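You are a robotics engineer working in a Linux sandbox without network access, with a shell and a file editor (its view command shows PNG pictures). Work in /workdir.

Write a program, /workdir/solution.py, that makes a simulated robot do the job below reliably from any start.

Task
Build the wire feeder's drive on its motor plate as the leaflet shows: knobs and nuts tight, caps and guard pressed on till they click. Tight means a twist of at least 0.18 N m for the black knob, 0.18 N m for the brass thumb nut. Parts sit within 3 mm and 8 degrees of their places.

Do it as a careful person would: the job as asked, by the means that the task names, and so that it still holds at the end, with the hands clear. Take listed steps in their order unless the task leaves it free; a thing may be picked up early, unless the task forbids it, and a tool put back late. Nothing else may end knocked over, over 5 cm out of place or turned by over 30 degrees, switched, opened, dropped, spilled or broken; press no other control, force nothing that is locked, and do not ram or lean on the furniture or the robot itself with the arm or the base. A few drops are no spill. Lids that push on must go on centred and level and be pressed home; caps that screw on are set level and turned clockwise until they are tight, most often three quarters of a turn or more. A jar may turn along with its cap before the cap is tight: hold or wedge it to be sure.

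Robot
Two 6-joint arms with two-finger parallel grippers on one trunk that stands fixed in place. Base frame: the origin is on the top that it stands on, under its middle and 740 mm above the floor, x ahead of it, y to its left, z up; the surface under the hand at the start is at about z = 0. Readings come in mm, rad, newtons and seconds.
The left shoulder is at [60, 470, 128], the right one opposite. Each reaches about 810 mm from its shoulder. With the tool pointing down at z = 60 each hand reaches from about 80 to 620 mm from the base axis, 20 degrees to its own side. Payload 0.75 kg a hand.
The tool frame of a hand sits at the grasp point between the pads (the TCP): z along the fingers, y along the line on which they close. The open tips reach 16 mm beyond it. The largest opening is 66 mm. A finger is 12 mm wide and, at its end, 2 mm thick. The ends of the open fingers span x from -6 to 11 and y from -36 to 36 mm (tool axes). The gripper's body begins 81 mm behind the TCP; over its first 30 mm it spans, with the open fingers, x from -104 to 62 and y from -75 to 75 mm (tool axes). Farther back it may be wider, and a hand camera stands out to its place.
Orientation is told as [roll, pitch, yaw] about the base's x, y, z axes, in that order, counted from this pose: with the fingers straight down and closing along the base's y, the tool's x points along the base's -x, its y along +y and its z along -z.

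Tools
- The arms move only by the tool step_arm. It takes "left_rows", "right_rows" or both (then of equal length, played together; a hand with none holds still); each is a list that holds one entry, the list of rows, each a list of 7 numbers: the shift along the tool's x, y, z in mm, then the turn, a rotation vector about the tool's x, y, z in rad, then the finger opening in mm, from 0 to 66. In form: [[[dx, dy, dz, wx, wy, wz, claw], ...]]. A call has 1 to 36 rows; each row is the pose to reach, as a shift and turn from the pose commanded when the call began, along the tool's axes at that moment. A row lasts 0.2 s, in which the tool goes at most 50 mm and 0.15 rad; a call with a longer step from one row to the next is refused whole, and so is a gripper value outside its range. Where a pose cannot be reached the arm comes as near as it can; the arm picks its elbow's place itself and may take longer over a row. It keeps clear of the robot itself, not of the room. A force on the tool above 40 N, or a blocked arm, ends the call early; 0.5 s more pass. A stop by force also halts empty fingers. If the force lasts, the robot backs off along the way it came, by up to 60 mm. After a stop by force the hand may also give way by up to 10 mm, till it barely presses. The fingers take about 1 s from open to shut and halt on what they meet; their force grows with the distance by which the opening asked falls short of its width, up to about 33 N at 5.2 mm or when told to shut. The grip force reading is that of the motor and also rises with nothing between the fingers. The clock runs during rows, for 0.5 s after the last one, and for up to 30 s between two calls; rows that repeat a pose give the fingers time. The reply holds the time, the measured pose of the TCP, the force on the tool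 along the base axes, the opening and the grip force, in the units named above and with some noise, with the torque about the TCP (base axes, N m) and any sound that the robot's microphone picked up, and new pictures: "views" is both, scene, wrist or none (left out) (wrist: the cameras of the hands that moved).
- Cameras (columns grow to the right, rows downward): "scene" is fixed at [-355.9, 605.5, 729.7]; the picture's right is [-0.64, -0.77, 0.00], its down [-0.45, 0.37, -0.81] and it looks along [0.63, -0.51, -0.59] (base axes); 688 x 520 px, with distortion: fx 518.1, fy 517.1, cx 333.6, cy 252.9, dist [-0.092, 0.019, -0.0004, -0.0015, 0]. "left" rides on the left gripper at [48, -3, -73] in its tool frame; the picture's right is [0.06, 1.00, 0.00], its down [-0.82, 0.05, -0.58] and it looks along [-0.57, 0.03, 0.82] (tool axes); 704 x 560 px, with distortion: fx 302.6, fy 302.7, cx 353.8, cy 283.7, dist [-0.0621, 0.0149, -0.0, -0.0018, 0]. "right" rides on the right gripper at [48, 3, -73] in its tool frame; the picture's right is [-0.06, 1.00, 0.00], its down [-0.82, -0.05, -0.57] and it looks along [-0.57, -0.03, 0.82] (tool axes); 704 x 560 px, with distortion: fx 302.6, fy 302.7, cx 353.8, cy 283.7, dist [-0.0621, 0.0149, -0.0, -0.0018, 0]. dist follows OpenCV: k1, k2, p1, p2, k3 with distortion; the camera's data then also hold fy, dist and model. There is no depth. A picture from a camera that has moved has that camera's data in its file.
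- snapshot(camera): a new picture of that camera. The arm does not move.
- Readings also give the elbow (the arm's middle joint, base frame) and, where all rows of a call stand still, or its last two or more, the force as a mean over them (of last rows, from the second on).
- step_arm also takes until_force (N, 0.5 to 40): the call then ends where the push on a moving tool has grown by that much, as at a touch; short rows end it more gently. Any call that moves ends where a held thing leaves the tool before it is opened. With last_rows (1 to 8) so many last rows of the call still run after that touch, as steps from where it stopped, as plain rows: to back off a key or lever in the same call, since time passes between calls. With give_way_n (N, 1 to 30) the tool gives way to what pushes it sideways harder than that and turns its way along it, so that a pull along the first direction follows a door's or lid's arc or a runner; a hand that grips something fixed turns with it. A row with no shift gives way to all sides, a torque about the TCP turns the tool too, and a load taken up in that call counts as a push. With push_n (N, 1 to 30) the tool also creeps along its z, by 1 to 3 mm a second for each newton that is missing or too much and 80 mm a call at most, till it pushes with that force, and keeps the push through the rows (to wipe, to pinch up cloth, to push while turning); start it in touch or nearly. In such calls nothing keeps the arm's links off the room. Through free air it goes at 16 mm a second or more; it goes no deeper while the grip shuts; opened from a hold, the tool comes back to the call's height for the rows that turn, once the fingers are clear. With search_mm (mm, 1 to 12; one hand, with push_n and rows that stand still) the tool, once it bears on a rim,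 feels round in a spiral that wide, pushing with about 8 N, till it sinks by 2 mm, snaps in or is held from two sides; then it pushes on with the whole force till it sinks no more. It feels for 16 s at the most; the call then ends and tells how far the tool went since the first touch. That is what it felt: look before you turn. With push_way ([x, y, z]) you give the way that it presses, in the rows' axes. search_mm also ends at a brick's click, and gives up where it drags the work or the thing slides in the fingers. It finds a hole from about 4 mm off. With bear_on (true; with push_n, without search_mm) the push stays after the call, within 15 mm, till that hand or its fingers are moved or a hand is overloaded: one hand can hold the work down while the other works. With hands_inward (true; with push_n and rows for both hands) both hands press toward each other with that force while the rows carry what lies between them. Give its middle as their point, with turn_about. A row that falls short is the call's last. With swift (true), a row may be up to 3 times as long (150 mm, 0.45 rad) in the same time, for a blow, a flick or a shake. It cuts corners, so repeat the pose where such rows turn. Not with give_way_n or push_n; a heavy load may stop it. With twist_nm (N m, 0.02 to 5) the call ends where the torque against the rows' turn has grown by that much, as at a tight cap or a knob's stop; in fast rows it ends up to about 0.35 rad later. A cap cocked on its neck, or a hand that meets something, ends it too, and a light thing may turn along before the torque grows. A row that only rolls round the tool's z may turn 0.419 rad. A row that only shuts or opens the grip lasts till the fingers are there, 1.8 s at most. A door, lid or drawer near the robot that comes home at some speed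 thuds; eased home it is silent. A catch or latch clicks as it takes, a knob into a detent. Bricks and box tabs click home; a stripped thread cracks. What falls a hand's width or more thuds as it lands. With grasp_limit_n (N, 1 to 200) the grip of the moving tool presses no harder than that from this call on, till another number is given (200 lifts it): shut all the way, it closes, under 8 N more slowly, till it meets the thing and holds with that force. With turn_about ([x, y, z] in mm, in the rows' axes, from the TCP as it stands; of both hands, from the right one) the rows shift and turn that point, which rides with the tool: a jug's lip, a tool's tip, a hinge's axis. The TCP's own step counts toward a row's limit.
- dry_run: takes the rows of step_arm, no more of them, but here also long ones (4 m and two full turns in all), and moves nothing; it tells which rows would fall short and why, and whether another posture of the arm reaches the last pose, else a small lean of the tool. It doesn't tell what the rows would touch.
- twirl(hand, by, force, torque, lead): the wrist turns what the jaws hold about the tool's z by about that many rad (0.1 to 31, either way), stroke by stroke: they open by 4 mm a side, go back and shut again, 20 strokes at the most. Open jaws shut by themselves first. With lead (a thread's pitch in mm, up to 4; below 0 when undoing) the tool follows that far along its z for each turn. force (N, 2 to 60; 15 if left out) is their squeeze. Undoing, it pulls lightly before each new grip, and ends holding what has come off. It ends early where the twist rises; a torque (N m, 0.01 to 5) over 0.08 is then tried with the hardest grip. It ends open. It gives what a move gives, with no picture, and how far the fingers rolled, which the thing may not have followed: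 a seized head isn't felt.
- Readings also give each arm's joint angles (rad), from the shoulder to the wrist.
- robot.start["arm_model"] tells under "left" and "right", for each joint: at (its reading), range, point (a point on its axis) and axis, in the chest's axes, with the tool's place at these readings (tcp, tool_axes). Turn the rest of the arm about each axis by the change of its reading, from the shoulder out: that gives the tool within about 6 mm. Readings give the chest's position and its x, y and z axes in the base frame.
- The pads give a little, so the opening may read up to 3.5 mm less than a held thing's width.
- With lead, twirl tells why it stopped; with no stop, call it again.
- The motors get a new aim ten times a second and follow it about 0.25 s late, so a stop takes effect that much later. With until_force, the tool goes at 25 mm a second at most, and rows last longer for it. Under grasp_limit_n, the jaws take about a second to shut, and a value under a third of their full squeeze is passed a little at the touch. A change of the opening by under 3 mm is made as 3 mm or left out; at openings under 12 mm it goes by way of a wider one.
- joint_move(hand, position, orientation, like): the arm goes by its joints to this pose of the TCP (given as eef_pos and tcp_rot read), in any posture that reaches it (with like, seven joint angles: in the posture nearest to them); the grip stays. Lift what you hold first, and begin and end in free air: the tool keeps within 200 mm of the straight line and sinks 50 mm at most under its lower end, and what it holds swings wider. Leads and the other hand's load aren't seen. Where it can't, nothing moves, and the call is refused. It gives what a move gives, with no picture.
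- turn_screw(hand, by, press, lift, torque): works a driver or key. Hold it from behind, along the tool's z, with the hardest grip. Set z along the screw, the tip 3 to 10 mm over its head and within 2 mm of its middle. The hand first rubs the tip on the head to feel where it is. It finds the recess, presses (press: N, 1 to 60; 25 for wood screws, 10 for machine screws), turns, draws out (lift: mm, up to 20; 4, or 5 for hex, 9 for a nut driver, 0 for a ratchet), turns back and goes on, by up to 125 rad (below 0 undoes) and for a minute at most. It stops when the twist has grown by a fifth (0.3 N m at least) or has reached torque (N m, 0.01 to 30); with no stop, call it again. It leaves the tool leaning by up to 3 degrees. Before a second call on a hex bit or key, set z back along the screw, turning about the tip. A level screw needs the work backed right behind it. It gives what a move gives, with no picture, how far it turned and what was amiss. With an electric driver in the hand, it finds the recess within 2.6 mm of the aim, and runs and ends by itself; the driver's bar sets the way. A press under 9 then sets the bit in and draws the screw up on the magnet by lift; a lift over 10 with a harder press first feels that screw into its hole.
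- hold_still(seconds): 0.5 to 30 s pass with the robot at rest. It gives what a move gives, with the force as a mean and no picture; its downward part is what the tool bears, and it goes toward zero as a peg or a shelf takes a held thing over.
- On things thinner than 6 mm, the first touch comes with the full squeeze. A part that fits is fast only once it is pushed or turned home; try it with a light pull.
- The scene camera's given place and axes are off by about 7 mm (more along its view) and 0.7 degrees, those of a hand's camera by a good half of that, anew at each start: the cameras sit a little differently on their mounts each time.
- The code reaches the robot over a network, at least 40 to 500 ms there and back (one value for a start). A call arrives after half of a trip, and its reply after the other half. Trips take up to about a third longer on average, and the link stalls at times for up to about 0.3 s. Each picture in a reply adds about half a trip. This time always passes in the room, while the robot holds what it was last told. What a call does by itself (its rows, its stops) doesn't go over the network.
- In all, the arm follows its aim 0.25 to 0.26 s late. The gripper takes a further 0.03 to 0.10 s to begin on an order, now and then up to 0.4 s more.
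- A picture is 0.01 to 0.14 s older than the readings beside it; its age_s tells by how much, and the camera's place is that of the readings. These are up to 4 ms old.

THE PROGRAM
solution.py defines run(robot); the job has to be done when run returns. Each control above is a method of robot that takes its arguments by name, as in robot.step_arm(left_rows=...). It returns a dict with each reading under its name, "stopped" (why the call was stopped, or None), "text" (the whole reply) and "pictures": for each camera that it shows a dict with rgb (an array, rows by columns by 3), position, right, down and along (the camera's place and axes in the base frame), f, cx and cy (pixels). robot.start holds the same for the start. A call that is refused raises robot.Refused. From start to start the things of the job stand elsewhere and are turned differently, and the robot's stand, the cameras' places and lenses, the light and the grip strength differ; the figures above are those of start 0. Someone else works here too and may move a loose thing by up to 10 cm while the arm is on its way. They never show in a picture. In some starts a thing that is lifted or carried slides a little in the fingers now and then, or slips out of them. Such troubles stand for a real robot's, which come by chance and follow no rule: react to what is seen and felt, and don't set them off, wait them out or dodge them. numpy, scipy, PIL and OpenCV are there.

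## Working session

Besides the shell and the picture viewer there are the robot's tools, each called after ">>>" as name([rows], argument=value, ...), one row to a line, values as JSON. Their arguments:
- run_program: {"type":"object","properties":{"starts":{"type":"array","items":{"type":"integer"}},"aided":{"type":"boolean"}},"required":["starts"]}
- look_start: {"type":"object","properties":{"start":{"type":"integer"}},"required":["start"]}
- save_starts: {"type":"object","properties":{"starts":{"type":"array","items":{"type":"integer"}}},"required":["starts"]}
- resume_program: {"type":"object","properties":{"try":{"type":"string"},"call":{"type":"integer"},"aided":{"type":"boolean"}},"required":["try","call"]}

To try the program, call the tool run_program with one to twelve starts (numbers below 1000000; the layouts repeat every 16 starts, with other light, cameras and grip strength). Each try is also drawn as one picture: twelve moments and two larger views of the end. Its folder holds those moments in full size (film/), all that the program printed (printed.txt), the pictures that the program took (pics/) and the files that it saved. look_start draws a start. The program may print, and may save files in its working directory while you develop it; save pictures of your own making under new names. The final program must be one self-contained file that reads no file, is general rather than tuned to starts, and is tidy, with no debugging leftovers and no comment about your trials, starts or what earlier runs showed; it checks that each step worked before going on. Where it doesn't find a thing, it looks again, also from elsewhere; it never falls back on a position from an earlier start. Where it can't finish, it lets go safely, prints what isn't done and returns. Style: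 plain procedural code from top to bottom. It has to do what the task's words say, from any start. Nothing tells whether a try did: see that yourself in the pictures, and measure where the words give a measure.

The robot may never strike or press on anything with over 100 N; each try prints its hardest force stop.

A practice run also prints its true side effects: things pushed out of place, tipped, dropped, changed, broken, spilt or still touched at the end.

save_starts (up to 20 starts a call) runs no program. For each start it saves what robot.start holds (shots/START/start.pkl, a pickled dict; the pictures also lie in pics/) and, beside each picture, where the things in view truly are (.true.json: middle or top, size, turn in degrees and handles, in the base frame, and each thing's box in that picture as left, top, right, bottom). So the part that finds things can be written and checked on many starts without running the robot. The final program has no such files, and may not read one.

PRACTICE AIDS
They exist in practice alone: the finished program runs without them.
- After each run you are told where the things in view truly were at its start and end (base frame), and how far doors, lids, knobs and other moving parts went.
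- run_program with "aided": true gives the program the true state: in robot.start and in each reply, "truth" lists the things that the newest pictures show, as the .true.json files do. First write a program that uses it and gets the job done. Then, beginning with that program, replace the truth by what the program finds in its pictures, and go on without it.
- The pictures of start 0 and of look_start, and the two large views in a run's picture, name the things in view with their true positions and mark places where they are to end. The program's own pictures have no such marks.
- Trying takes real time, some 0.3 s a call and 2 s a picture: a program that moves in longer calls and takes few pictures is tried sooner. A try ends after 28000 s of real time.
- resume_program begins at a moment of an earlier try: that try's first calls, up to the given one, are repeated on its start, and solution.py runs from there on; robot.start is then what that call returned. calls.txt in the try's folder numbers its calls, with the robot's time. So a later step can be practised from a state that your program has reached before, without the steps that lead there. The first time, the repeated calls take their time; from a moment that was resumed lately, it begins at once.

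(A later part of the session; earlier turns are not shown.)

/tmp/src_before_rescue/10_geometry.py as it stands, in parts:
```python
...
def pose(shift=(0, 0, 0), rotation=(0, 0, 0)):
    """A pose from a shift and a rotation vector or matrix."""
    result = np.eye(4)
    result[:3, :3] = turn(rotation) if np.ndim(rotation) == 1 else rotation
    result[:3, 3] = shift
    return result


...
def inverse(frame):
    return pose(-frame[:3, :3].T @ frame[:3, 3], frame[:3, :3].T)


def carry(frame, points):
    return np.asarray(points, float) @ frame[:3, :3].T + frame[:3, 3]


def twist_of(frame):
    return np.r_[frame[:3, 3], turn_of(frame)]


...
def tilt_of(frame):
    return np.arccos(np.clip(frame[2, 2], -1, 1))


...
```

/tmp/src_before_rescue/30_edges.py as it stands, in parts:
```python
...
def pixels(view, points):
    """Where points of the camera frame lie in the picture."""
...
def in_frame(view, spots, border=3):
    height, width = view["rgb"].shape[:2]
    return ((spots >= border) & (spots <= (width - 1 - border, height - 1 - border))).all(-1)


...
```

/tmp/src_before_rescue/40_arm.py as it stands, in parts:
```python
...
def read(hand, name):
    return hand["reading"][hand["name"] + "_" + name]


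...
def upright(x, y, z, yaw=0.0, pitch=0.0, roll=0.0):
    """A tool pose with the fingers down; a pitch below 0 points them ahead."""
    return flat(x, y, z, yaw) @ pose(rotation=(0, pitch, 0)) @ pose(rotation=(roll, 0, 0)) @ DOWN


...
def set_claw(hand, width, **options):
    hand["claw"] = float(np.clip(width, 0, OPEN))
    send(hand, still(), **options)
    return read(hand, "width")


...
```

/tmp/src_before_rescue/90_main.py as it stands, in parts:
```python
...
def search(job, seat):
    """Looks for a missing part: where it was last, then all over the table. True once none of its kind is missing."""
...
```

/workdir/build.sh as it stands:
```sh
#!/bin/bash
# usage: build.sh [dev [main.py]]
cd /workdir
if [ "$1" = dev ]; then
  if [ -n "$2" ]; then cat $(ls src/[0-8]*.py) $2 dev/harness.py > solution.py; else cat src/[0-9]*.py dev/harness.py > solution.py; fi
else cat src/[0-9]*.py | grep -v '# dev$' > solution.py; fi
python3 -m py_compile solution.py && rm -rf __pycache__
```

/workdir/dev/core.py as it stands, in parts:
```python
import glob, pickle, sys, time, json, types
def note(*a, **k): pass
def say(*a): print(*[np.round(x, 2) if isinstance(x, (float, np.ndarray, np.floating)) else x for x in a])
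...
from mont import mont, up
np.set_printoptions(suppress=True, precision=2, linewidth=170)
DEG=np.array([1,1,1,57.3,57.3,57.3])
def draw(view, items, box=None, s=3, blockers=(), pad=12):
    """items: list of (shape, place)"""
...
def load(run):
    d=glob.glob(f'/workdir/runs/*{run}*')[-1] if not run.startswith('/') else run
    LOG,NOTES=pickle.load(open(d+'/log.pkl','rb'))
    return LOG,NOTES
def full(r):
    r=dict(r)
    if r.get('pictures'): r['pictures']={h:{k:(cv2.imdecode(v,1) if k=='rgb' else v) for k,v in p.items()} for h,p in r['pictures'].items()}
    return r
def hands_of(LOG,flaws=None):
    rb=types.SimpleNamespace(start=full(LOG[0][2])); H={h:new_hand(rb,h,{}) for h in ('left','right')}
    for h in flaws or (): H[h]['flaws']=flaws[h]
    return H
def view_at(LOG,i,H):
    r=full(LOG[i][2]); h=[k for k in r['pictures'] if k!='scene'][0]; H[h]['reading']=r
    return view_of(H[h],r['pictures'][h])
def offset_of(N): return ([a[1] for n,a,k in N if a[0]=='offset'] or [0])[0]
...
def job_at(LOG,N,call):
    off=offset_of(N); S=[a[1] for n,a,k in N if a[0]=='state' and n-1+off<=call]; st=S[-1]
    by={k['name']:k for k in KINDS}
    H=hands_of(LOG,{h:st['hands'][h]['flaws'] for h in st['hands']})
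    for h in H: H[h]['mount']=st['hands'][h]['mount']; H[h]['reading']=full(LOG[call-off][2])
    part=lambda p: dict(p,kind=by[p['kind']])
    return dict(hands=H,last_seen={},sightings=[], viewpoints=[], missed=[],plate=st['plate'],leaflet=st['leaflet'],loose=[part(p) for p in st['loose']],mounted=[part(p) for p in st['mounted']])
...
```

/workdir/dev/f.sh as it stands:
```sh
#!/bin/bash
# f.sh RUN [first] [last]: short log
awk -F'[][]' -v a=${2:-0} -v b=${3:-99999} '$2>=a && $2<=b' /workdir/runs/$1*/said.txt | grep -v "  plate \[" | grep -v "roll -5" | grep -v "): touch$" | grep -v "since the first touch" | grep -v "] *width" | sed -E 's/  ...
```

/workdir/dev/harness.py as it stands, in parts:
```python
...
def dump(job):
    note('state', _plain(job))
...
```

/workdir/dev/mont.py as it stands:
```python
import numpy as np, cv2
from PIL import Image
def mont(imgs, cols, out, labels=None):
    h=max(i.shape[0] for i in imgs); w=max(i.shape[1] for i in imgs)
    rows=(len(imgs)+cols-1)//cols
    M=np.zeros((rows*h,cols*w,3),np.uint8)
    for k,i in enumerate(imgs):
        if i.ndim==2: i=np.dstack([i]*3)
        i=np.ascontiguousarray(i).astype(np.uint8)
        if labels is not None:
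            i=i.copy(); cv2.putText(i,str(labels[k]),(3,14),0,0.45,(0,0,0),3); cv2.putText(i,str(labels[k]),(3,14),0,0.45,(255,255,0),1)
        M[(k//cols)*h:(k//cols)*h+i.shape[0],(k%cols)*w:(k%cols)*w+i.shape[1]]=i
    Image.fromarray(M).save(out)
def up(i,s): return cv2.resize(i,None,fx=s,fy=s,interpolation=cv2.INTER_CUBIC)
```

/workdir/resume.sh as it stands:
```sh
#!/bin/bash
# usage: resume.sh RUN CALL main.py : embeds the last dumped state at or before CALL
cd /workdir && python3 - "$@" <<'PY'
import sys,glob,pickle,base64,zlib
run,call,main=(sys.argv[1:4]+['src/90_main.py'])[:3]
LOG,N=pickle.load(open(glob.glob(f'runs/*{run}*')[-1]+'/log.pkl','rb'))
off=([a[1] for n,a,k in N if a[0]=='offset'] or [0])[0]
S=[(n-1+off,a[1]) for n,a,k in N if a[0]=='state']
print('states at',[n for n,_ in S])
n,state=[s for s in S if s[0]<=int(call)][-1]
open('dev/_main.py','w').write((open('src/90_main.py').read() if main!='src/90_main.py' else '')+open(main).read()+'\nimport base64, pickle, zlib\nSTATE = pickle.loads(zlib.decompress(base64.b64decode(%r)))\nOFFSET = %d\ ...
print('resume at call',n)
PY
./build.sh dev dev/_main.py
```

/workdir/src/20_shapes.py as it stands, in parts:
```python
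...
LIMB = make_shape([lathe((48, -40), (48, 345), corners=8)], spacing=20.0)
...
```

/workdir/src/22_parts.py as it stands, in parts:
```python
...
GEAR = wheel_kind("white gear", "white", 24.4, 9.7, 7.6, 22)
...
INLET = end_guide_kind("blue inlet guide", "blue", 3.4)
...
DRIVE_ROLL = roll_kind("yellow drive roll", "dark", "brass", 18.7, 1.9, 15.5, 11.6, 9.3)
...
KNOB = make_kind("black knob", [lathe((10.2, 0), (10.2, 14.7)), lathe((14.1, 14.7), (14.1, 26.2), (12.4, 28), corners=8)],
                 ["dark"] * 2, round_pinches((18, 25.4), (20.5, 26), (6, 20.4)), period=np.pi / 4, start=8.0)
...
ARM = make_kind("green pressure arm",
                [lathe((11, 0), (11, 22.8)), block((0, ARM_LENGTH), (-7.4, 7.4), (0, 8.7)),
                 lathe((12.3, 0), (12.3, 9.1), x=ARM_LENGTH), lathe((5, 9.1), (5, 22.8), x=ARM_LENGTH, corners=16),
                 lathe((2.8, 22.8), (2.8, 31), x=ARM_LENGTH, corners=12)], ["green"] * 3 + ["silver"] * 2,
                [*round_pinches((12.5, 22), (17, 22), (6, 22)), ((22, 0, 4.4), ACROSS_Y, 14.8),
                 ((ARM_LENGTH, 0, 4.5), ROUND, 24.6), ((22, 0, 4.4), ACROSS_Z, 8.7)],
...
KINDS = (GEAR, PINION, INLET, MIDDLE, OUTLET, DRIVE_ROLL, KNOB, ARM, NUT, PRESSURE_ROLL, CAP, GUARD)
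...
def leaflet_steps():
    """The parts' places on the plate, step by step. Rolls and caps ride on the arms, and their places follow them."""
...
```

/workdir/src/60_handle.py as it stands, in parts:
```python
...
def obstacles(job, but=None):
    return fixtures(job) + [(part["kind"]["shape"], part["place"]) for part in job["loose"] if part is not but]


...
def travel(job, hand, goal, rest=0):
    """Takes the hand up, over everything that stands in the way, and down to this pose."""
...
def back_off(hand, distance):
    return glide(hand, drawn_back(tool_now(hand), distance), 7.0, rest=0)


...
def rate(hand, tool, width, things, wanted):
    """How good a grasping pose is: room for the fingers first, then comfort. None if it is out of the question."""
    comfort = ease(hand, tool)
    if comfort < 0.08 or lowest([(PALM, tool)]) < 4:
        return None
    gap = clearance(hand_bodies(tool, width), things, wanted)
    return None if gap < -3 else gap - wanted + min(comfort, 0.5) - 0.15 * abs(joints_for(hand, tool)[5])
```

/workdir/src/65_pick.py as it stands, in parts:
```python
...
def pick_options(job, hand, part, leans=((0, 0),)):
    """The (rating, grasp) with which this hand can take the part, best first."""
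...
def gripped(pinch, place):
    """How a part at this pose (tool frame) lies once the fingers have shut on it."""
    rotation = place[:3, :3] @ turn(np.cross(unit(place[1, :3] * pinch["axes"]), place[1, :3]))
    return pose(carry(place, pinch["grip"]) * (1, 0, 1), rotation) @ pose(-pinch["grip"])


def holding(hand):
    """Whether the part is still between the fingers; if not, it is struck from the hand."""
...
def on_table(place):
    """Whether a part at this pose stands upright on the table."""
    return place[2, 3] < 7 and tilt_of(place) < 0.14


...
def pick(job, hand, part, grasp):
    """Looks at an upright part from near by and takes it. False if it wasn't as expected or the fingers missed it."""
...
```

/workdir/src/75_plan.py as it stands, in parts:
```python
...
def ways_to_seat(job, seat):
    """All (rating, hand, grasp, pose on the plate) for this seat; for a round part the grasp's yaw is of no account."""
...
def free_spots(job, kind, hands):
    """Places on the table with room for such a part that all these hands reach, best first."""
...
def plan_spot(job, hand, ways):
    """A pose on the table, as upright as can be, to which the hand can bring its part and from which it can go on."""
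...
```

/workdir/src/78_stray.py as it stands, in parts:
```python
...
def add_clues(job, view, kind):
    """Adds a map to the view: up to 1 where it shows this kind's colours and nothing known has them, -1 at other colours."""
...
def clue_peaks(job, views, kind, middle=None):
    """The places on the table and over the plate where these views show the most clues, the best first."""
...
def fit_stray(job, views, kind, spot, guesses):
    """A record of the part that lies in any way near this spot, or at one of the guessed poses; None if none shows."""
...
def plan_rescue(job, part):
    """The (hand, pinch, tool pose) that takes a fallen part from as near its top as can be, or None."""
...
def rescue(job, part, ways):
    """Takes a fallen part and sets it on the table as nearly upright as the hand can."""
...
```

```bash
cd /workdir/dev && cat > t4.py <<'EOF'
from core import *
LOG,N=load('024'); off=offset_of(N)
S=[(n-1+off) for n,a,k in N if a[0]=='state']; print(S)
calls=[i+off for i,l in enumerate(LOG) if l[2].get('pictures') and i]
job=job_at(LOG,N,S[0])
views=[view_at(LOG,c-off,job['hands']) for c in calls[-8:]]
for v in views: v['limbs']=[(LIMB,pose((0,0,5000)))]
job['loose']=[p for p in job['loose'] if p['kind'] not in (KNOB,INLET)]
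def _plain(job): return None
for kind in (KNOB,INLET):
    t=time.process_time(); vs=[add_clues(job,v,kind) for v in views]; P=clue_peaks(job,vs,kind); print('t',time.process_time()-t)
    use=[v for v in vs if in_frame(v,pixels(v,carry(inverse(v['camera']),P[0])),20)]
    part=fit_stray(job,use[:3],kind,P[0],[]); print('t',time.process_time()-t,len(use))
    if part:
        plan=plan_rescue(job,part); print('t',time.process_time()-t)
        hand,pinch,tool=plan
        hand['held']=dict(kind=kind,width=pinch['width'],place=gripped(pinch,inverse(tool)@part['place']))
        ways=ways_to_seat(job,[s for s in sum(leaflet_steps(),[]) if s['kind'] is kind][0])
        pl=plan_spot(job,hand,ways); print(twist_of(pl),tilt_of(pl),'t',time.process_time()-t); hand['held']=None
EOF
python3 t4.py
```

```text
[275]Traceback (most recent call last):
  File "/workdir/dev/t4.py", line 5, in <module>
    job=job_at(LOG,N,S[0])
  File "/workdir/dev/core.py", line 44, in job_at
    H=hands_of(LOG,{h:st['hands'][h]['flaws'] for h in st['hands']})
  File "/workdir/dev/core.py", line 31, in hands_of
    rb=types.SimpleNamespace(start=full(LOG[0][2])); H={h:new_hand(rb,h,{}) for h in ('left','right')}
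                                                          ~~~~~~~~^^^^^^^^^
  File "/workdir/src/40_arm.py", line 23, in new_hand
    hand["mount"] = inverse(read_tool(hand)) @ given_camera(robot.start["pictures"][name])
                                                            ~~~~~~~~~~~~~~~~~~~~~~~^^^^^^
KeyError: 'left'
```

```bash
cd /workdir/dev && python3 - <<'EOF'
s=open('core.py').read()
s=s.replace("""    H=hands_of(LOG,{h:st['hands'][h]['flaws'] for h in st['hands']})
    for h in H: H[h]['mount']=st['hands'][h]['mount']; H[h]['reading']=full(LOG[call-off][2])
""","""    return job_from(st,LOG[call-off][2])
def job_from(st,reading):
    by={k['name']:k for k in KINDS}; H={}
    for n,h in st['hands'].items():
        side=1 if n=='left' else -1
        H[n]=dict(h,name=n,side=side,reading=reading,backed=np.zeros(6),heard='',last_seen={},shoulder=np.array([60.0,470.0*side,128.0]),held=None)
""")
open('core.py','w').write(s)
EOF
python3 t4.py
```

```text
[275]
  peak [ 472. -104.   10.] 0.68
  peak [248. 196.  10.] 0.58
  peak [ 444. -292.   10.] 0.27
  peak [ 480. -236.   10.] 0.27
t 2.3289496090000004
  stray black knob [ 473.56 -103.14   12.1 ] [(90, np.float64(0.28), np.float64(0.43), np.float64(0.72)), (73, np.float64(0.28), np.float64(0.37), np.float64(0.65)), (129, np.float64(0.28), np.float64(0.35), np.float64(0.63))]Traceback (most recent call last):
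  File "/workdir/dev/t4.py", line 13, in <module>
    part=fit_stray(job,use[:3],kind,P[0],[]); print('t',time.process_time()-t,len(use))
  File "/workdir/src/78_stray.py", line 134, in fit_stray
    note('stray', kind['name'], spot, guesses, parts[0]['place'], _plain(job))  # dev
                                                                  ^^^^^^
NameError: name '_plain' is not defined
```

```bash
cd /workdir/dev && sed -i 's/^def note(\*a, \*\*k): pass/def note(*a, **k): pass\ndef _plain(job): return None/' core.py && sed -i 's/^np.set_printoptions(suppress=True, precision=2, linewidth=170)/np.set_printoptions(suppress=True, precision=2, linewidth=170, legacy="1.25")/' core.py && python3 t4.py
```

```text
[275]
  peak [ 472. -104.   10.] 0.68
  peak [248. 196.  10.] 0.58
  peak [ 444. -292.   10.] 0.27
  peak [ 480. -236.   10.] 0.27
t 2.431775721
  stray black knob [ 473.56 -103.14   12.1 ] [(90, 0.28, 0.43, 0.72), (73, 0.28, 0.37, 0.65), (129, 0.28, 0.35, 0.63)]
t 4.41823157 7
rescue black knob -2.96 ('left', array([ 0. ,  0. , 20.5]), 26, 0.75)
t 5.09210878
[140.    80.     0.     0.     0.    -0.52] 0.0 t 5.6634981
  peak [68. 80. 10.] 0.32
t 2.0305587790000006
  stray blue inlet guide [64.45 81.76  8.46] [(91, 0.7, 0.71, 1.4), (89, 0.68, 0.71, 1.39), (93, 0.61, 0.42, 1.03)]
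t 5.1047225979999995 2
rescue blue inlet guide -0.91 ('left', array([ 1.25,  0.  , 15.5 ]), 45.9, 0.82)
t 5.2131112879999995
[119.38 118.92   0.     0.     0.     1.05] 0.0 t 5.383159918
```

```bash
cd /workdir && cat > dev/tip.py <<'EOF'
TEST = [(KNOB, 0.8), (INLET, 0.8), (ARM, 0.8), (GEAR, 0.8), (DRIVE_ROLL, 0.8)]
def truth_of(hand, kind):
    return [(t['centre'], t['yaw'], t['tilt']) for t in hand['reading'].get('truth', []) if kind['name'].split()[-1] in t['name'] and kind['name'].split()[0] in t['name']]
def tip_over(job, part, lean, height):
    kind = part['kind']
    best = []
    for hand in job['hands'].values():
        best += [(r, hand, g) for r, g in pick_options(job, hand, part, [(-0.6, 0)])[:1]]
    if not best: return False
    _, hand, grasp = max(best, key=lambda b: b[0])
    if not pick(job, hand, part, grasp): return False
    things = obstacles(job)
    for spot in free_spots(job, kind, [hand])[:100:3]:
        for yaw in RNG.permutation(np.radians(np.arange(0, 360, 30))):
            tool = upright(*spot[:2], height, yaw, lean)
            r = rate(hand, tool, 60, things, 15.0)
            if r is not None and r > -1:
                travel(job, hand, tool); set_claw(hand, 66); set_claw(hand, 0); holding(hand); back_off(hand, 40)
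                return True
    return False
RNG = np.random.default_rng(SEED if 'SEED' in globals() else 0)
def build(job):
    seats = sum(leaflet_steps(), [])
    for kind, lean, *rest in TEST:
        seat = next(s for s in seats if s['kind'] is kind)
        part = next(p for p in job['loose'] if p['kind'] is kind)
        if not tip_over(job, part, lean, rest[0] if rest else 55):
            say('NO TIP', kind['name']); continue
        for _ in range(5):
            part = search(job, seat)
            say('TRUTH', kind['name'], [truth_of(h, kind) for h in job['hands'].values()])
            if part is None or on_table(part['place']): break
            rescue(job, part, ways_to_seat(job, seat))
        say('RESULT', kind['name'], part is not None and on_table(part['place']))
        if part: job['loose'].append(part)
        dump(job)
    return []
EOF
./resume.sh 022 67 dev/tip.py
```

```text
states at [67, 87, 104, 123, 143, 162, 192, 212, 228, 265, 311, 331, 347, 405, 465, 481, 498, 518, 535, 555]
resume at call 67
```

>>> resume_program(try="022_start4", call=67, aided=true)

```text
start 4: the program ran to its end; ended at 1636 s after 378 calls; force stops 0; side effects: none; picture: runs/026_start4/film.png
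truly, at the start (base frame, mm): brass pinion middle [231.0, 380.0, 10.0], turned 95.0 degrees; blue inlet guide middle [56.0, 162.0, 14.0], turned -178.0 degrees; black middle guide middle [459.0, -104.0, 14.0], turned 153.0 degrees; brass outlet guide middle [454.0, 77.0, 14.0], turned 132.0 degrees; white gear middle [520.0, 352.0, 11.0], turned -119.0 degrees; yellow drive roll middle [465.0, 219.0, 6.0], turned -139.0 degrees; green pressure arm middle [293.0, 279.0, 16.0], turned 145.0 degrees; silver pressure roll middle [385.0, 366.0, 6.0], turned 96.0 degrees; white gear middle [57.0, -105.0, 11.0], turned -113.0 degrees; yellow drive roll middle [505.0, -295.0, 6.0], turned 105.0 degrees; green pressure arm middle [150.0, -275.0, 16.0], turned 42.0 degrees; silver pressure roll middle [443.0, -399.0, 6.0], turned -22.0 degrees; black knob middle [288.0, 193.0, 14.0], turned 70.0 degrees; red cap middle [227.0, 156.0, 7.0], turned -112.0 degrees; brass thumb nut middle [105.0, 216.0, 9.0], turned -82.0 degrees; black knob middle [487.0, -222.0, 14.0], turned -39.0 degrees
truly, at the end (base frame, mm): blue inlet guide middle [102.0, 99.0, 14.0], turned 60.0 degrees; black middle guide middle [459.0, -104.0, 14.0], turned 153.0 degrees; brass outlet guide middle [454.0, 77.0, 14.0], turned 132.0 degrees; white gear middle [122.0, 0.0, 11.0], turned -51.0 degrees; yellow drive roll middle [465.0, 219.0, 6.0], turned -139.0 degrees; green pressure arm middle [293.0, 279.0, 16.0], turned 145.0 degrees; white gear middle [57.0, -105.0, 11.0], turned -113.0 degrees; yellow drive roll middle [145.0, 68.0, 6.0], turned 28.0 degrees; green pressure arm middle [319.0, 424.0, 16.0], turned 29.0 degrees; silver pressure roll middle [443.0, -399.0, 6.0], turned -22.0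 degrees; black knob middle [299.0, 162.0, 14.0], turned -67.0 degrees; red cap middle [227.0, 156.0, 7.0], turned -112.0 degrees; brass thumb nut middle [105.0, 216.0, 9.0], turned -82.0 degrees; black knob middle [487.0, -222.0, 14.0], turned -39.0 degrees; red cap middle [272.0, -435.0, 7.0], turned -76.0 degrees; brass thumb nut middle [334.0, -161.0, 9.0], turned -2.0 degrees
The drive is built.
cpu 238 | [78] LOST black knob [139.44   1.56  49.9 ]; [79] search black knob [139.44   1.56  10.  ]; [103] search black knob [161.3  159.57  10.  ]; [123] search black knob [298.95 160.2   10.  ]; [143] LOST blue inlet guide [120.48   0.59  53.9 ]; [144] search blue inlet guide [120.48   0.59  10.  ]; [171] search blue inlet guide [123.19 -80.17  10.  ]; [194] search blue inlet guide [358.85 198.05  10.  ]; [214] search blue inlet guide [101.64  97.8   10.  ]; [234] LOST green pressure arm [122.13 -21.95  48.53]; [235] search green pressure arm [122.13 -21.95  10.  ]; [253] search green pressure arm [138.06 -76.08  10.  ]; [274] search green pressure arm [320.72 421.05  10.  ]; [291] LOST white gear [121.62  -0.52  50.89]; [292] search white gear [121.62  -0.52  10.  ]; [311]   slid? [-7.3, -0.1, 1.1, -0.6, 12.2, 0.0] 0.46 SLID; [315] search white gear [139.33   2.26  10.  ]; [333]   slid? [-2.8,
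```

```bash
cd /workdir; W=170 dev/f.sh 026 | grep -v "  peak" | sed 's/np.float64//g'
```

```text
[70] pick black knob left [288.2 189.5 13.8] [[287.6, 190.4, 13.1], 1.1]
[73] at grip [0.0 -0.8 -0.2] 0.7
[78] LOST black knob [139.4 1.5 49.9 ]
[79] search black knob [139.4 1.5 10. ]
[87] peak [136. 12. 10.] 0.6
[87] peak [72. -84. 10.] 0.0
[87] stray black knob [136.5 10.2 15.0] [180, 0.8, 0.7, 1.6, 180, 0.8, 0.7, 1.6, 180, 0.8, 0.7, 1.6]
[87] TRUTH black knob [[[138.0, 11.0, 14.0], -155.0, 180, [487.0, -222.0, 14.0], -39.0, 0], [[288.0, 193.0, 14.0], 70.0, 0, [487.0, -222.0, 14.0], -39.0, 0]]
[87] rescue black knob -9.8 'left', [0. , 0. , 20.5], 26, 0.8
[95] at grip [-0.9 -1.1 1.9] 0.6
[99] held [0.0, -0.1, -0.6, -0.0, -0.7, -0.3] 0.7 0.6
[99] put_down left [153.4 147.6 13.4 -1.6 -0.5 -1.2] 1.5 0.7
[101] down [1.2 -0.4 3.9] [0.5, 0.4, 2.8]
[103] search black knob [161.3 159.5 10. ]
[110] peak [168. 160. 10.] 0.6
[110] peak [76. 168. 10.] 0.0
[110] stray black knob [165.2 157.8 12.3] [89, 0.9, 0.7, 1.7, 89, 0.9, 0.7, 1.6, 89, 0.9, 0.7, 1.6]
[110] TRUTH black knob [[[165.0, 159.0, 13.0], 152.0, 90, [487.0, -222.0, 14.0], -39.0, 0], [[288.0, 193.0, 14.0], 70.0, 0, [487.0, -222.0, 14.0], -39.0, 0]]
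[110] rescue black knob -1.5 'left', [0. , 0. , 20.5], 26, 0.9
[115] at grip [-0.9 -1.2 -1.3] 0.6
[119] held [-0.1, 0.2, 0.1, 0.1, -0.1, -0.0] 0.8 0.6
[119] put_down left [300. 160. 0. 0. 0. 3.1] 0.0 0.6
[121] down [-0.9 0.1 5.3] [-1.5, 1.7, -0.3]
[123] search black knob [298.9 160.2 10. ]
[130] peak [296. 160. 10.] 0.6
[130] peak [244. 80. 84.] 0.0
[130] peak [356. 32. 10.] 0.0
[130] stray black knob [297.9 160.0 13.4] [1, 0.8, 0.8, 1.7, 1, 0.8, 0.8, 1.7, 1, 0.8, 0.8, 1.7]
[130] TRUTH black knob [[[299.0, 162.0, 14.0], -67.0, 0, [487.0, -222.0, 14.0], -39.0, 0], [[288.0, 193.0, 14.0], 70.0, 0, [487.0, -222.0, 14.0], -39.0, 0]]
[130] RESULT black knob True
[133] pick blue inlet guide left [55.3 160.8 14.0] [[54.2 , 161.4, 14.3], 0.8]
[136] at grip [0.8 0.3 -2.9 ] 0.8
[138] at grip [-0.0 -0.4 0.8] 0.8
[143] LOST blue inlet guide [120.4 0.5 53.9 ]
[144] search blue inlet guide [120.4 0.5 10. ]
[152] peak [144. -48. 10.] 0.3
[159] peak [144. -52. 10.] 0.5
[159] stray blue inlet guide [145.4 -49.1 7.1] [90, 0.6, 0.7, 1.4, 93, 0.6, 0.7, 1.4, 91, 0.5, 0.5, 1.1]
[159] TRUTH blue inlet guide [[[146.0, -49.0, 7.0], 46.0, 90], [[146.0, -49.0, 7.0], 46.0, 90]]
[159] rescue blue inlet guide -4.5 'right', [1.2, 0. , 15.5 ], 45.9, 0.1
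[163] at grip [-0.0 -0.0 -0.0] 0.7
[167] held [0.2, -0.4, -0.2, -0.1, 0.1, 2.8] 0.8 0.7
[167] put_down right [114.0 -84.8 3.8 0.3 0.6 2.0] 0.6 0.8
[169] down [3.1 -0.1 5.1] [1.2, 2.3, 1.9]
[171] search blue inlet guide [123.1 -80.1 10. ]
[180] peak [128. -80. 10.] 0.5
[180] stray blue inlet guide [124.9 -79.0 7.2] [90, 0.6, 0.8, 1.4, 90, 0.6, 0.8, 1.4, 93, 0.6, 0.5, 1.2]
[180] TRUTH blue inlet guide [[[126.0, -78.0, 7.0], 119.0, 90], [[126.0, -78.0, 7.0], 119.0, 90]]
[180] rescue blue inlet guide -3.5 'left', [1.2, 0. , 15.5 ], 45.9, 0.3
[184] at grip [-2.8 -1.0 -0.7] 0.7
[186] at grip [0.8 -0.5 -0.4] 0.7
[190] held [-0.1, -0.1, 0.2, 0.0, -0.4, 0.8] 0.8 0.7
[190] put_down left [364.4 204.0 2.9 0.4 -0.2 -1.0] 0.4 0.8
[192] down [-1.1 -1.9 4.6] [0.9, 0.7, -0.1]
[194] search blue inlet guide [358.8 198.0 10. ]
[201] peak [352. 196. 10.] 0.5
[201] stray blue inlet guide [355.2 195.3 6.6] [89, 0.7, 0.7, 1.4, 89, 0.7, 0.7, 1.4, 72, 0.6, 0.6, 1.2]
[201] TRUTH blue inlet guide [[[355.0, 198.0, 7.0], -61.0, 90], [[126.0, -78.0, 7.0], 119.0, 90]]
[201] rescue blue inlet guide -2.3 'left', [1.2, 0. , 15.5 ], 45.9, 0.6
[206] at grip [-0.7 0.5 0.5] 0.6
[210] held [-0.4, -0.2, 0.7, 0.0, -1.8, 0.3] 0.8 0.6
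[210] put_down left [98.2 99.5 0.6 0.0 0.0 1.0] 0.1 0.8
[212] down [1.6 -2.1 3.4] [0.6, -1.9, 2.3]
[214] search blue inlet guide [101.6 97.8 10. ]
[222] peak [100. 92. 10.] 0.4
[222] stray blue inlet guide [101.6 98.1 13.6] [1, 0.6, 0.8, 1.5, 178, 0.6, 0.6, 1.2, 178, 0.6, 0.6, 1.2]
[222] TRUTH blue inlet guide [[[102.0, 99.0, 14.0], 60.0, 0], [[126.0, -78.0, 7.0], 119.0, 90]]
[222] RESULT blue inlet guide True
[226] pick green pressure arm right [146.8 -275.8 15.6] [[145.4 , -274.4, 15.4], 0.9]
[229] at grip [0.1 0.7 0.6] 0.7
[234] LOST green pressure arm [122.1 -21.9 48.5]
[235] search green pressure arm [122.1 -21.9 10. ]
[242] peak [108. -12. 10.] 0.4
[242] stray green pressure arm [95.0 -3.5 14.2] [90, 0.7, 0.6, 1.3, 90, 0.7, 0.6, 1.3, 90, 0.7, 0.6, 1.3]
[242] TRUTH green pressure arm [[[293.0, 279.0, 16.0], 145.0, 0, [150.0, -275.0, 16.0], 42.0, 0], [[293.0, 279.0, 16.0], 145.0, 0, [96.0, -2.0, 12.0], 126.0, 90]]
[242] rescue green pressure arm -5.5 'right', [22. , 0. , 4.4], 8.7, 0.0
[246] at grip [-0.4 -0.8 0.7] 0.6
[249] held [0.5, 0.1, -1.3, 0.1, 0.0, -0.4] 0.6 0.6
[249] put_down right [124.7 -101.8 12.7 -0.9 -0.1 0.4] 0.9 0.6
[251] down [-1.7 4.0 5.6] [0.0, 0.6, 2.7]
[253] search green pressure arm [138.0 -76.0 10. ]
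[261] peak [124. -80. 10.] 0.4
[261] stray green pressure arm [133.8 -67.7 12.4] [91, 0.7, 0.6, 1.3, 91, 0.7, 0.6, 1.3, 91, 0.7, 0.6, 1.3]
[261] TRUTH green pressure arm [[[293.0, 279.0, 16.0], 145.0, 0, [150.0, -275.0, 16.0], 42.0, 0], [[293.0, 279.0, 16.0], 145.0, 0, [135.0, -67.0, 12.0], 27.0, 90]]
[261] rescue green pressure arm -4.0 'left', [0., 0., 17.], 22, 0.4
[267] at grip [0.8 -0.7 1.5] 0.7
[270] held [-1.5, 0.2, 0.4, -0.2, 0.7, -0.1] 0.7 0.7
[270] put_down left [302.4 404.5 3.2 -0.2 -0.0 0.5] 0.3 0.7
[272] down [0.6 0.9 3.4] [1.1, -0.7, 5.0]
[274] search green pressure arm [320.7 421.0 10. ]
[280] peak [308. 416. 10.] 0.4
[280] stray green pressure arm [320.4 421.1 14.5 ] [0, 0.6, 0.7, 1.4, 0, 0.6, 0.7, 1.4, 8, 0.6, 0.4, 0.9]
[280] TRUTH green pressure arm [[[293.0, 279.0, 16.0], 145.0, 0, [319.0, 424.0, 16.0], 29.0, 0], [[293.0, 279.0, 16.0], 145.0, 0, [135.0, -67.0, 12.0], 27.0, 90]]
[280] RESULT green pressure arm True
[282] pick white gear left [522.4 347.6 9.1] [[521.1, 347.4, 8.1], 0.5]
[285] at grip [0.7 1.3 1.1] 0.5
[291] LOST white gear [121.6 -0.5 50.8]
[292] search white gear [121.6 -0.5 10. ]
[299] peak [124. -44. 10.] 0.4
[299] stray white gear [119.4 -61.3 11.1] [15, 0.4, 0.3, 0.6, 15, 0.4, 0.3, 0.6, 162, 0.3, 0.3, 0.6]
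[299] TRUTH white gear [[[123.0, -55.0, 11.0], 16.0, 0, [57.0, -105.0, 11.0], -113.0, 0], [[520.0, 352.0, 11.0], -119.0, 0, [57.0, -105.0, 11.0], -113.0, 0]]
[299] rescue white gear -0.5 'right', [0. , 0. , 17.5], 15.2, 0.2
[305] at grip [-2.3 0.6 0. ] 0.2
[308] at grip [-0.1 0.1 -0.8 ] 0.2
[311] held [0.5, 0.1, 0.3, 0.0, -0.2, 0.0] 0.0 0.2
[311] slid? [-7.3, -0.1, 1.1, -0.6, 12.2, 0.0] 0.4 SLID
[311] put_down right [140. 0. 0. 0. 0. -0.5] 0.0 0.1
[313] down [-0.6 2.2 6.0] [-0.7, 1.4, 2.8]
[315] search white gear [139.3 2.2 10. ]
[322] peak [140. -4. 10.] 0.5
[322] peak [240. -72. 84.] 0.0
[322] stray white gear [138.0 5.5 9.2] [19, 0.5, 0.3, 0.6, 18, 0.4, 0.3, 0.6, 22, 0.5, 0.3, 0.6]
[322] TRUTH white gear [[[123.0, -55.0, 11.0], 16.0, 0, [57.0, -105.0, 11.0], -113.0, 0], [[140.0, 2.0, 11.0], 11.0, 0, [57.0, -105.0, 11.0], -113.0, 0]]
[322] rescue white gear -0.7 'left', [0. , 0. , 17.5], 15.2, 0.3
[328] at grip [-0.9 1.0 -5.5] 0.3
[330] at grip [-0.4 -0.4 -0.4] 0.3
[333] held [-0.2, 0.1, 0.2, 0.1, -0.9, 0.0] 0.2 0.3
[333] slid? [-2.8, 0.1, 6.5, 0.3, 14.0, -0.0] 0.3 SLID
[333] put_down left [400. 160. 0. 0. 0. 2.6] 0.0 0.2
[335] down [1.9 -0.2 3.7] [-1.6, -0.5, 0.2]
[337] search white gear [402.0 159.6 10. ]
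[344] peak [400. 156. 10.] 0.5
[344] stray white gear [400.5 159.9 8.6] [8, 0.4, 0.3, 0.7, 13, 0.4, 0.3, 0.6, 26, 0.4, 0.2, 0.5]
[344] TRUTH white gear [[[402.0, 163.0, 11.0], 57.0, 0, [57.0, -105.0, 11.0], -113.0, 0], [[140.0, 2.0, 11.0], 11.0, 0, [57.0, -105.0, 11.0], -113.0, 0]]
[344] rescue white gear -0.5 'left', [0. , 0. , 17.5], 15.2, 0.1
[348] at grip [-2.3 0.4 -0.9] 0.3
[351] at grip [-0.0 -0.9 -0.6] 0.3
[355] held [-0.4, 0.1, 0.4, -0.1, -1.5, 0.0] 0.3 0.3
[355] put_down left [120. 0. 0. -0. -0. -1.5] 0.0 0.0
[357] down [1.0 -2.8 3.8] [0.1, 1.4, -0.8]
[359] search white gear [121.0 -3.0 10. ]
[366] peak [120. -4. 10.] 0.6
[366] stray white gear [121.5 -0.8 11.1] [3, 0.5, 0.5, 1.1, 22, 0.7, 0.2, 0.8, 19, 0.7, 0.2, 0.8]
[366] TRUTH white gear [[[122.0, 0.0, 11.0], -51.0, 0, [57.0, -105.0, 11.0], -113.0, 0], [[122.0, 0.0, 11.0], -51.0, 0, [57.0, -105.0, 11.0], -113.0, 0]]
[366] RESULT white gear True
[368] pick yellow drive roll right [498.7 -299.3 6.5] [[501.6, -296.6 , 5.2], 0.9]
[371] at grip [-0.4 1.3 0.2] 0.7
[376] LOST yellow drive roll [140.3 -81.4 53.0]
[377] search yellow drive roll [140.3 -81.4 10. ]
[386] peak [120. -96. 10.] 0.6
[386] peak [124. -20. 10.] 0.2
[386] stray yellow drive roll [115.1 -94.7 5.3] [178, 0.8, 0.9, 1.7, 178, 0.8, 0.9, 1.7, 179, 0.8, 0.8, 1.7]
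[386] TRUTH yellow drive roll [[[465.0, 219.0, 6.0], -139.0, 0, [118.0, -94.0, 6.0], -10.0, 180], [[465.0, 219.0, 6.0], -139.0, 0, [118.0, -94.0, 6.0], -10.0, 180]]
[386] rescue yellow drive roll -11.8 'right', [0., 0., 6.], 37.4, 0.8
[392] TEXT ["right hand out of reach, approached as far as the arm can: row 1 row 1: the arm would meet the robot's body; short by 22.0 mm and 0.02 rad"]
[393] TEXT ["right hand out of reach, approached as far as the arm can: row 1 row 1: the arm would meet the robot's body; short by 5.0 mm and 0.0 rad"]
[394] at grip [-5.2 -0.6 29.5] 0.5
[395] TEXT ["right hand out of reach, approached as far as the arm can: row 1 row 1: the arm would meet the robot's body; short by 8.0 mm and 0.07 rad"]
[396] TEXT ["right hand out of reach, approached as far as the arm can: row 1 row 1: the arm would meet the robot's body; short by 9.0 mm and 0.07 rad"]
[397] TEXT ["right hand out of reach, approached as far as the arm can: row 1 row 1: the arm would meet the robot's body; short by 8.0 mm and 0.07 rad"]
[398] at grip [-4.8 -1.0 29.7] 0.5
[399] TEXT ["right hand out of reach, approached as far as the arm can: row 1 row 1: the arm would meet the robot's body; short by 8.0 mm and 0.07 rad"]
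[400] TEXT ["right hand out of reach, approached as far as the arm can: row 1 row 1: the arm would meet the robot's body; short by 9.0 mm and 0.07 rad"]
[401] TEXT ["right hand out of reach, approached as far as the arm can: row 1 row 1: the arm would meet the robot's body; short by 8.0 mm and 0.07 rad"]
[402] at grip [-4.0 -1.1 28.8] 0.5
[403] TEXT ["right hand out of reach, approached as far as the arm can: row 1 row 1: the arm would meet the robot's body; short by 8.0 mm and 0.07 rad"]
[404] TEXT ["right hand out of reach, approached as far as the arm can: row 1 row 1: the arm would meet the robot's body; short by 8.0 mm and 0.07 rad"]
[405] TEXT ["right hand out of reach, approached as far as the arm can: row 1 row 1: the arm would meet the robot's body; short by 8.0 mm and 0.07 rad"]
[406] at grip [-4.0 -1.5 29.9] 0.5
[407] TEXT ["right hand out of reach, approached as far as the arm can: row 1 row 1: the arm would meet the robot's body; short by 8.0 mm and 0.07 rad"]
[408] TEXT ["right hand out of reach, approached as far as the arm can: row 1 row 1: the arm would meet the robot's body; short by 8.0 mm and 0.07 rad"]
[409] TEXT ["right hand out of reach, approached as far as the arm can: row 1 row 1: the arm would meet the robot's body; short by 8.0 mm and 0.07 rad"]
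[411] search yellow drive roll [115.1 -94.7 10. ]
[419] peak [116. -96. 10.] 0.6
[419] peak [72. -88. 10.] 0.1
[419] peak [108. -16. 10.] 0.1
[419] peak [52. -120. 10.] 0.0
[419] stray yellow drive roll [116.7 -96.4 4.7] [178, 0.8, 0.9, 1.8, 179, 0.8, 0.8, 1.7, 0, 0.8, 0.8, 1.7]
[419] TRUTH yellow drive roll [[[465.0, 219.0, 6.0], -139.0, 0, [118.0, -94.0, 6.0], -10.0, 180], [[465.0, 219.0, 6.0], -139.0, 0, [118.0, -94.0, 6.0], -10.0, 180]]
[419] rescue yellow drive roll -11.9 'right', [0., 0., 6.], 37.4, 0.8
[425] at grip [-3.6 -1.3 2.7] 0.6
[427] at grip [-0.4 1.2 -0.4] 0.6
[431] held [-0.2, -0.1, 0.7, -0.1, 0.5, 0.0] 0.6 0.6
[431] put_down right [154.4 62.2 18.6 -0.2 1.6 -0.8] 1.5 0.7
[432] TEXT ["right hand out of reach, approached as far as the arm can: row 4 row 4: the arm would meet the robot's body; short by 13.0 mm and 0.07 rad"]
[433] TEXT ["right hand out of reach, approached as far as the arm can: row 2 row 2: the arm would meet the robot's body; short by 5.0 mm and 0.0 rad"]
[433] down [3.3 -1.9 23.4] [-0.1, 0.9, 0.1]
[435] TEXT ["right hand out of reach, approached as far as the arm can: row 1 row 1: the arm would meet the robot's body; short by 11.0 mm and 0.07 rad"]
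[435] search yellow drive roll [163.2 58. 10. ]
[444] peak [144. 68. 10.] 0.6
[444] peak [128. 24. 10.] 0.2
[444] stray yellow drive roll [144.2 65.8 5.5] [0, 0.8, 0.8, 1.7, 0, 0.8, 0.8, 1.7, 178, 0.8, 0.8, 1.7]
[444] TRUTH yellow drive roll [[[465.0, 219.0, 6.0], -139.0, 0, [145.0, 68.0, 6.0], 28.0, 0], [[465.0, 219.0, 6.0], -139.0, 0, [145.0, 68.0, 6.0], 28.0, 0]]
[444] RESULT yellow drive roll True
```

```bash
cd /workdir/dev && cat > st.py <<'EOF'
# st.py RUN [calls]: redo the stray fits of a run and draw them
from core import *
def strays(run):
    LOG,N=load(run); off=offset_of(N); by={k['name']:k for k in KINDS}
    for n,a,k in N:
        if a[0]!='stray': continue
        _,name,spot,guesses,place,st=a[:6]; call=n-1+off
        yield call,LOG,off,by[name],spot,guesses,place,st
def rebuild(call,LOG,off,kind,st):
    job=job_from(st,LOG[call-off][2]); views=[]
    for i in [i for i in range(call-off,0,-1) if LOG[i][2].get('pictures')][:3][::-1]:
        for h in job['hands'].values(): h['reading']=LOG[i][2]
        v=view_at(LOG,i,job['hands']); v['truth']=LOG[i][2].get('truth',[]); views.append(add_clues(job,v,kind))
    return job,views
if __name__=='__main__':
    want=list(map(int,sys.argv[2].split(','))) if len(sys.argv)>2 else None; ims=[]
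    for call,LOG,off,kind,spot,guesses,place,st in strays(sys.argv[1]):
        if want and call not in want: continue
        job,views=rebuild(call,LOG,off,kind,st)
        T=[(t['centre'],t['tilt']) for v in views for t in v['truth'] if t['name'].startswith(kind['name']) and np.linalg.norm(np.array(t['centre'])-spot)<45][:1]
        t0=time.process_time(); print(call,T,end=' '); part=fit_stray(job,views,kind,spot,guesses)
        if part: place=part['place']
        else: print('   NONE')
        for v in views:
            pl=inverse(v['camera'])@place; c=pixels(v,carry(pl,kind['middle'])); r=int(kind['size']*0.8*v['f']/pl[2,3]); box=np.r_[c-r,c+r].astype(int)
            ims.append(draw(v,[(kind['shape'],pl)],box=box,s=300,blockers=v['blockers']))
            x0,y0=max(box[0],0),max(box[1],0); cl=v['clues'][y0:box[3],x0:box[2]]
            ims.append(up(np.uint8(127+127*cl),300/max(cl.shape)))
    mont(ims,6,'/workdir/pics/t.png')
EOF
python3 st.py 026 299,322,366,386,444
```

```text
299 [([123.0, -55.0, 11.0], 0)]   stray white gear [119.44 -61.32  11.14] [(15, 0.43, 0.34, 0.68), (15, 0.43, 0.32, 0.67), (162, 0.3, 0.34, 0.63)]
322 [([140.0, 2.0, 11.0], 0)]   stray white gear [138.09   5.56   9.29] [(19, 0.51, 0.31, 0.64), (18, 0.49, 0.31, 0.63), (22, 0.52, 0.31, 0.62)]
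366 [([122.0, 0.0, 11.0], 0)]   stray white gear [121.58  -0.84  11.13] [(3, 0.58, 0.54, 1.16), (22, 0.7, 0.26, 0.85), (19, 0.74, 0.29, 0.83)]
386 [([118.0, -94.0, 6.0], 180)]   stray yellow drive roll [115.1  -94.76   5.31] [(178, 0.86, 0.93, 1.79), (178, 0.86, 0.93, 1.78), (179, 0.86, 0.89, 1.75)]
444 [([145.0, 68.0, 6.0], 0)]   stray yellow drive roll [144.28  65.8    5.55] [(0, 0.85, 0.86, 1.75), (0, 0.84, 0.86, 1.74), (178, 0.86, 0.86, 1.71)]
```

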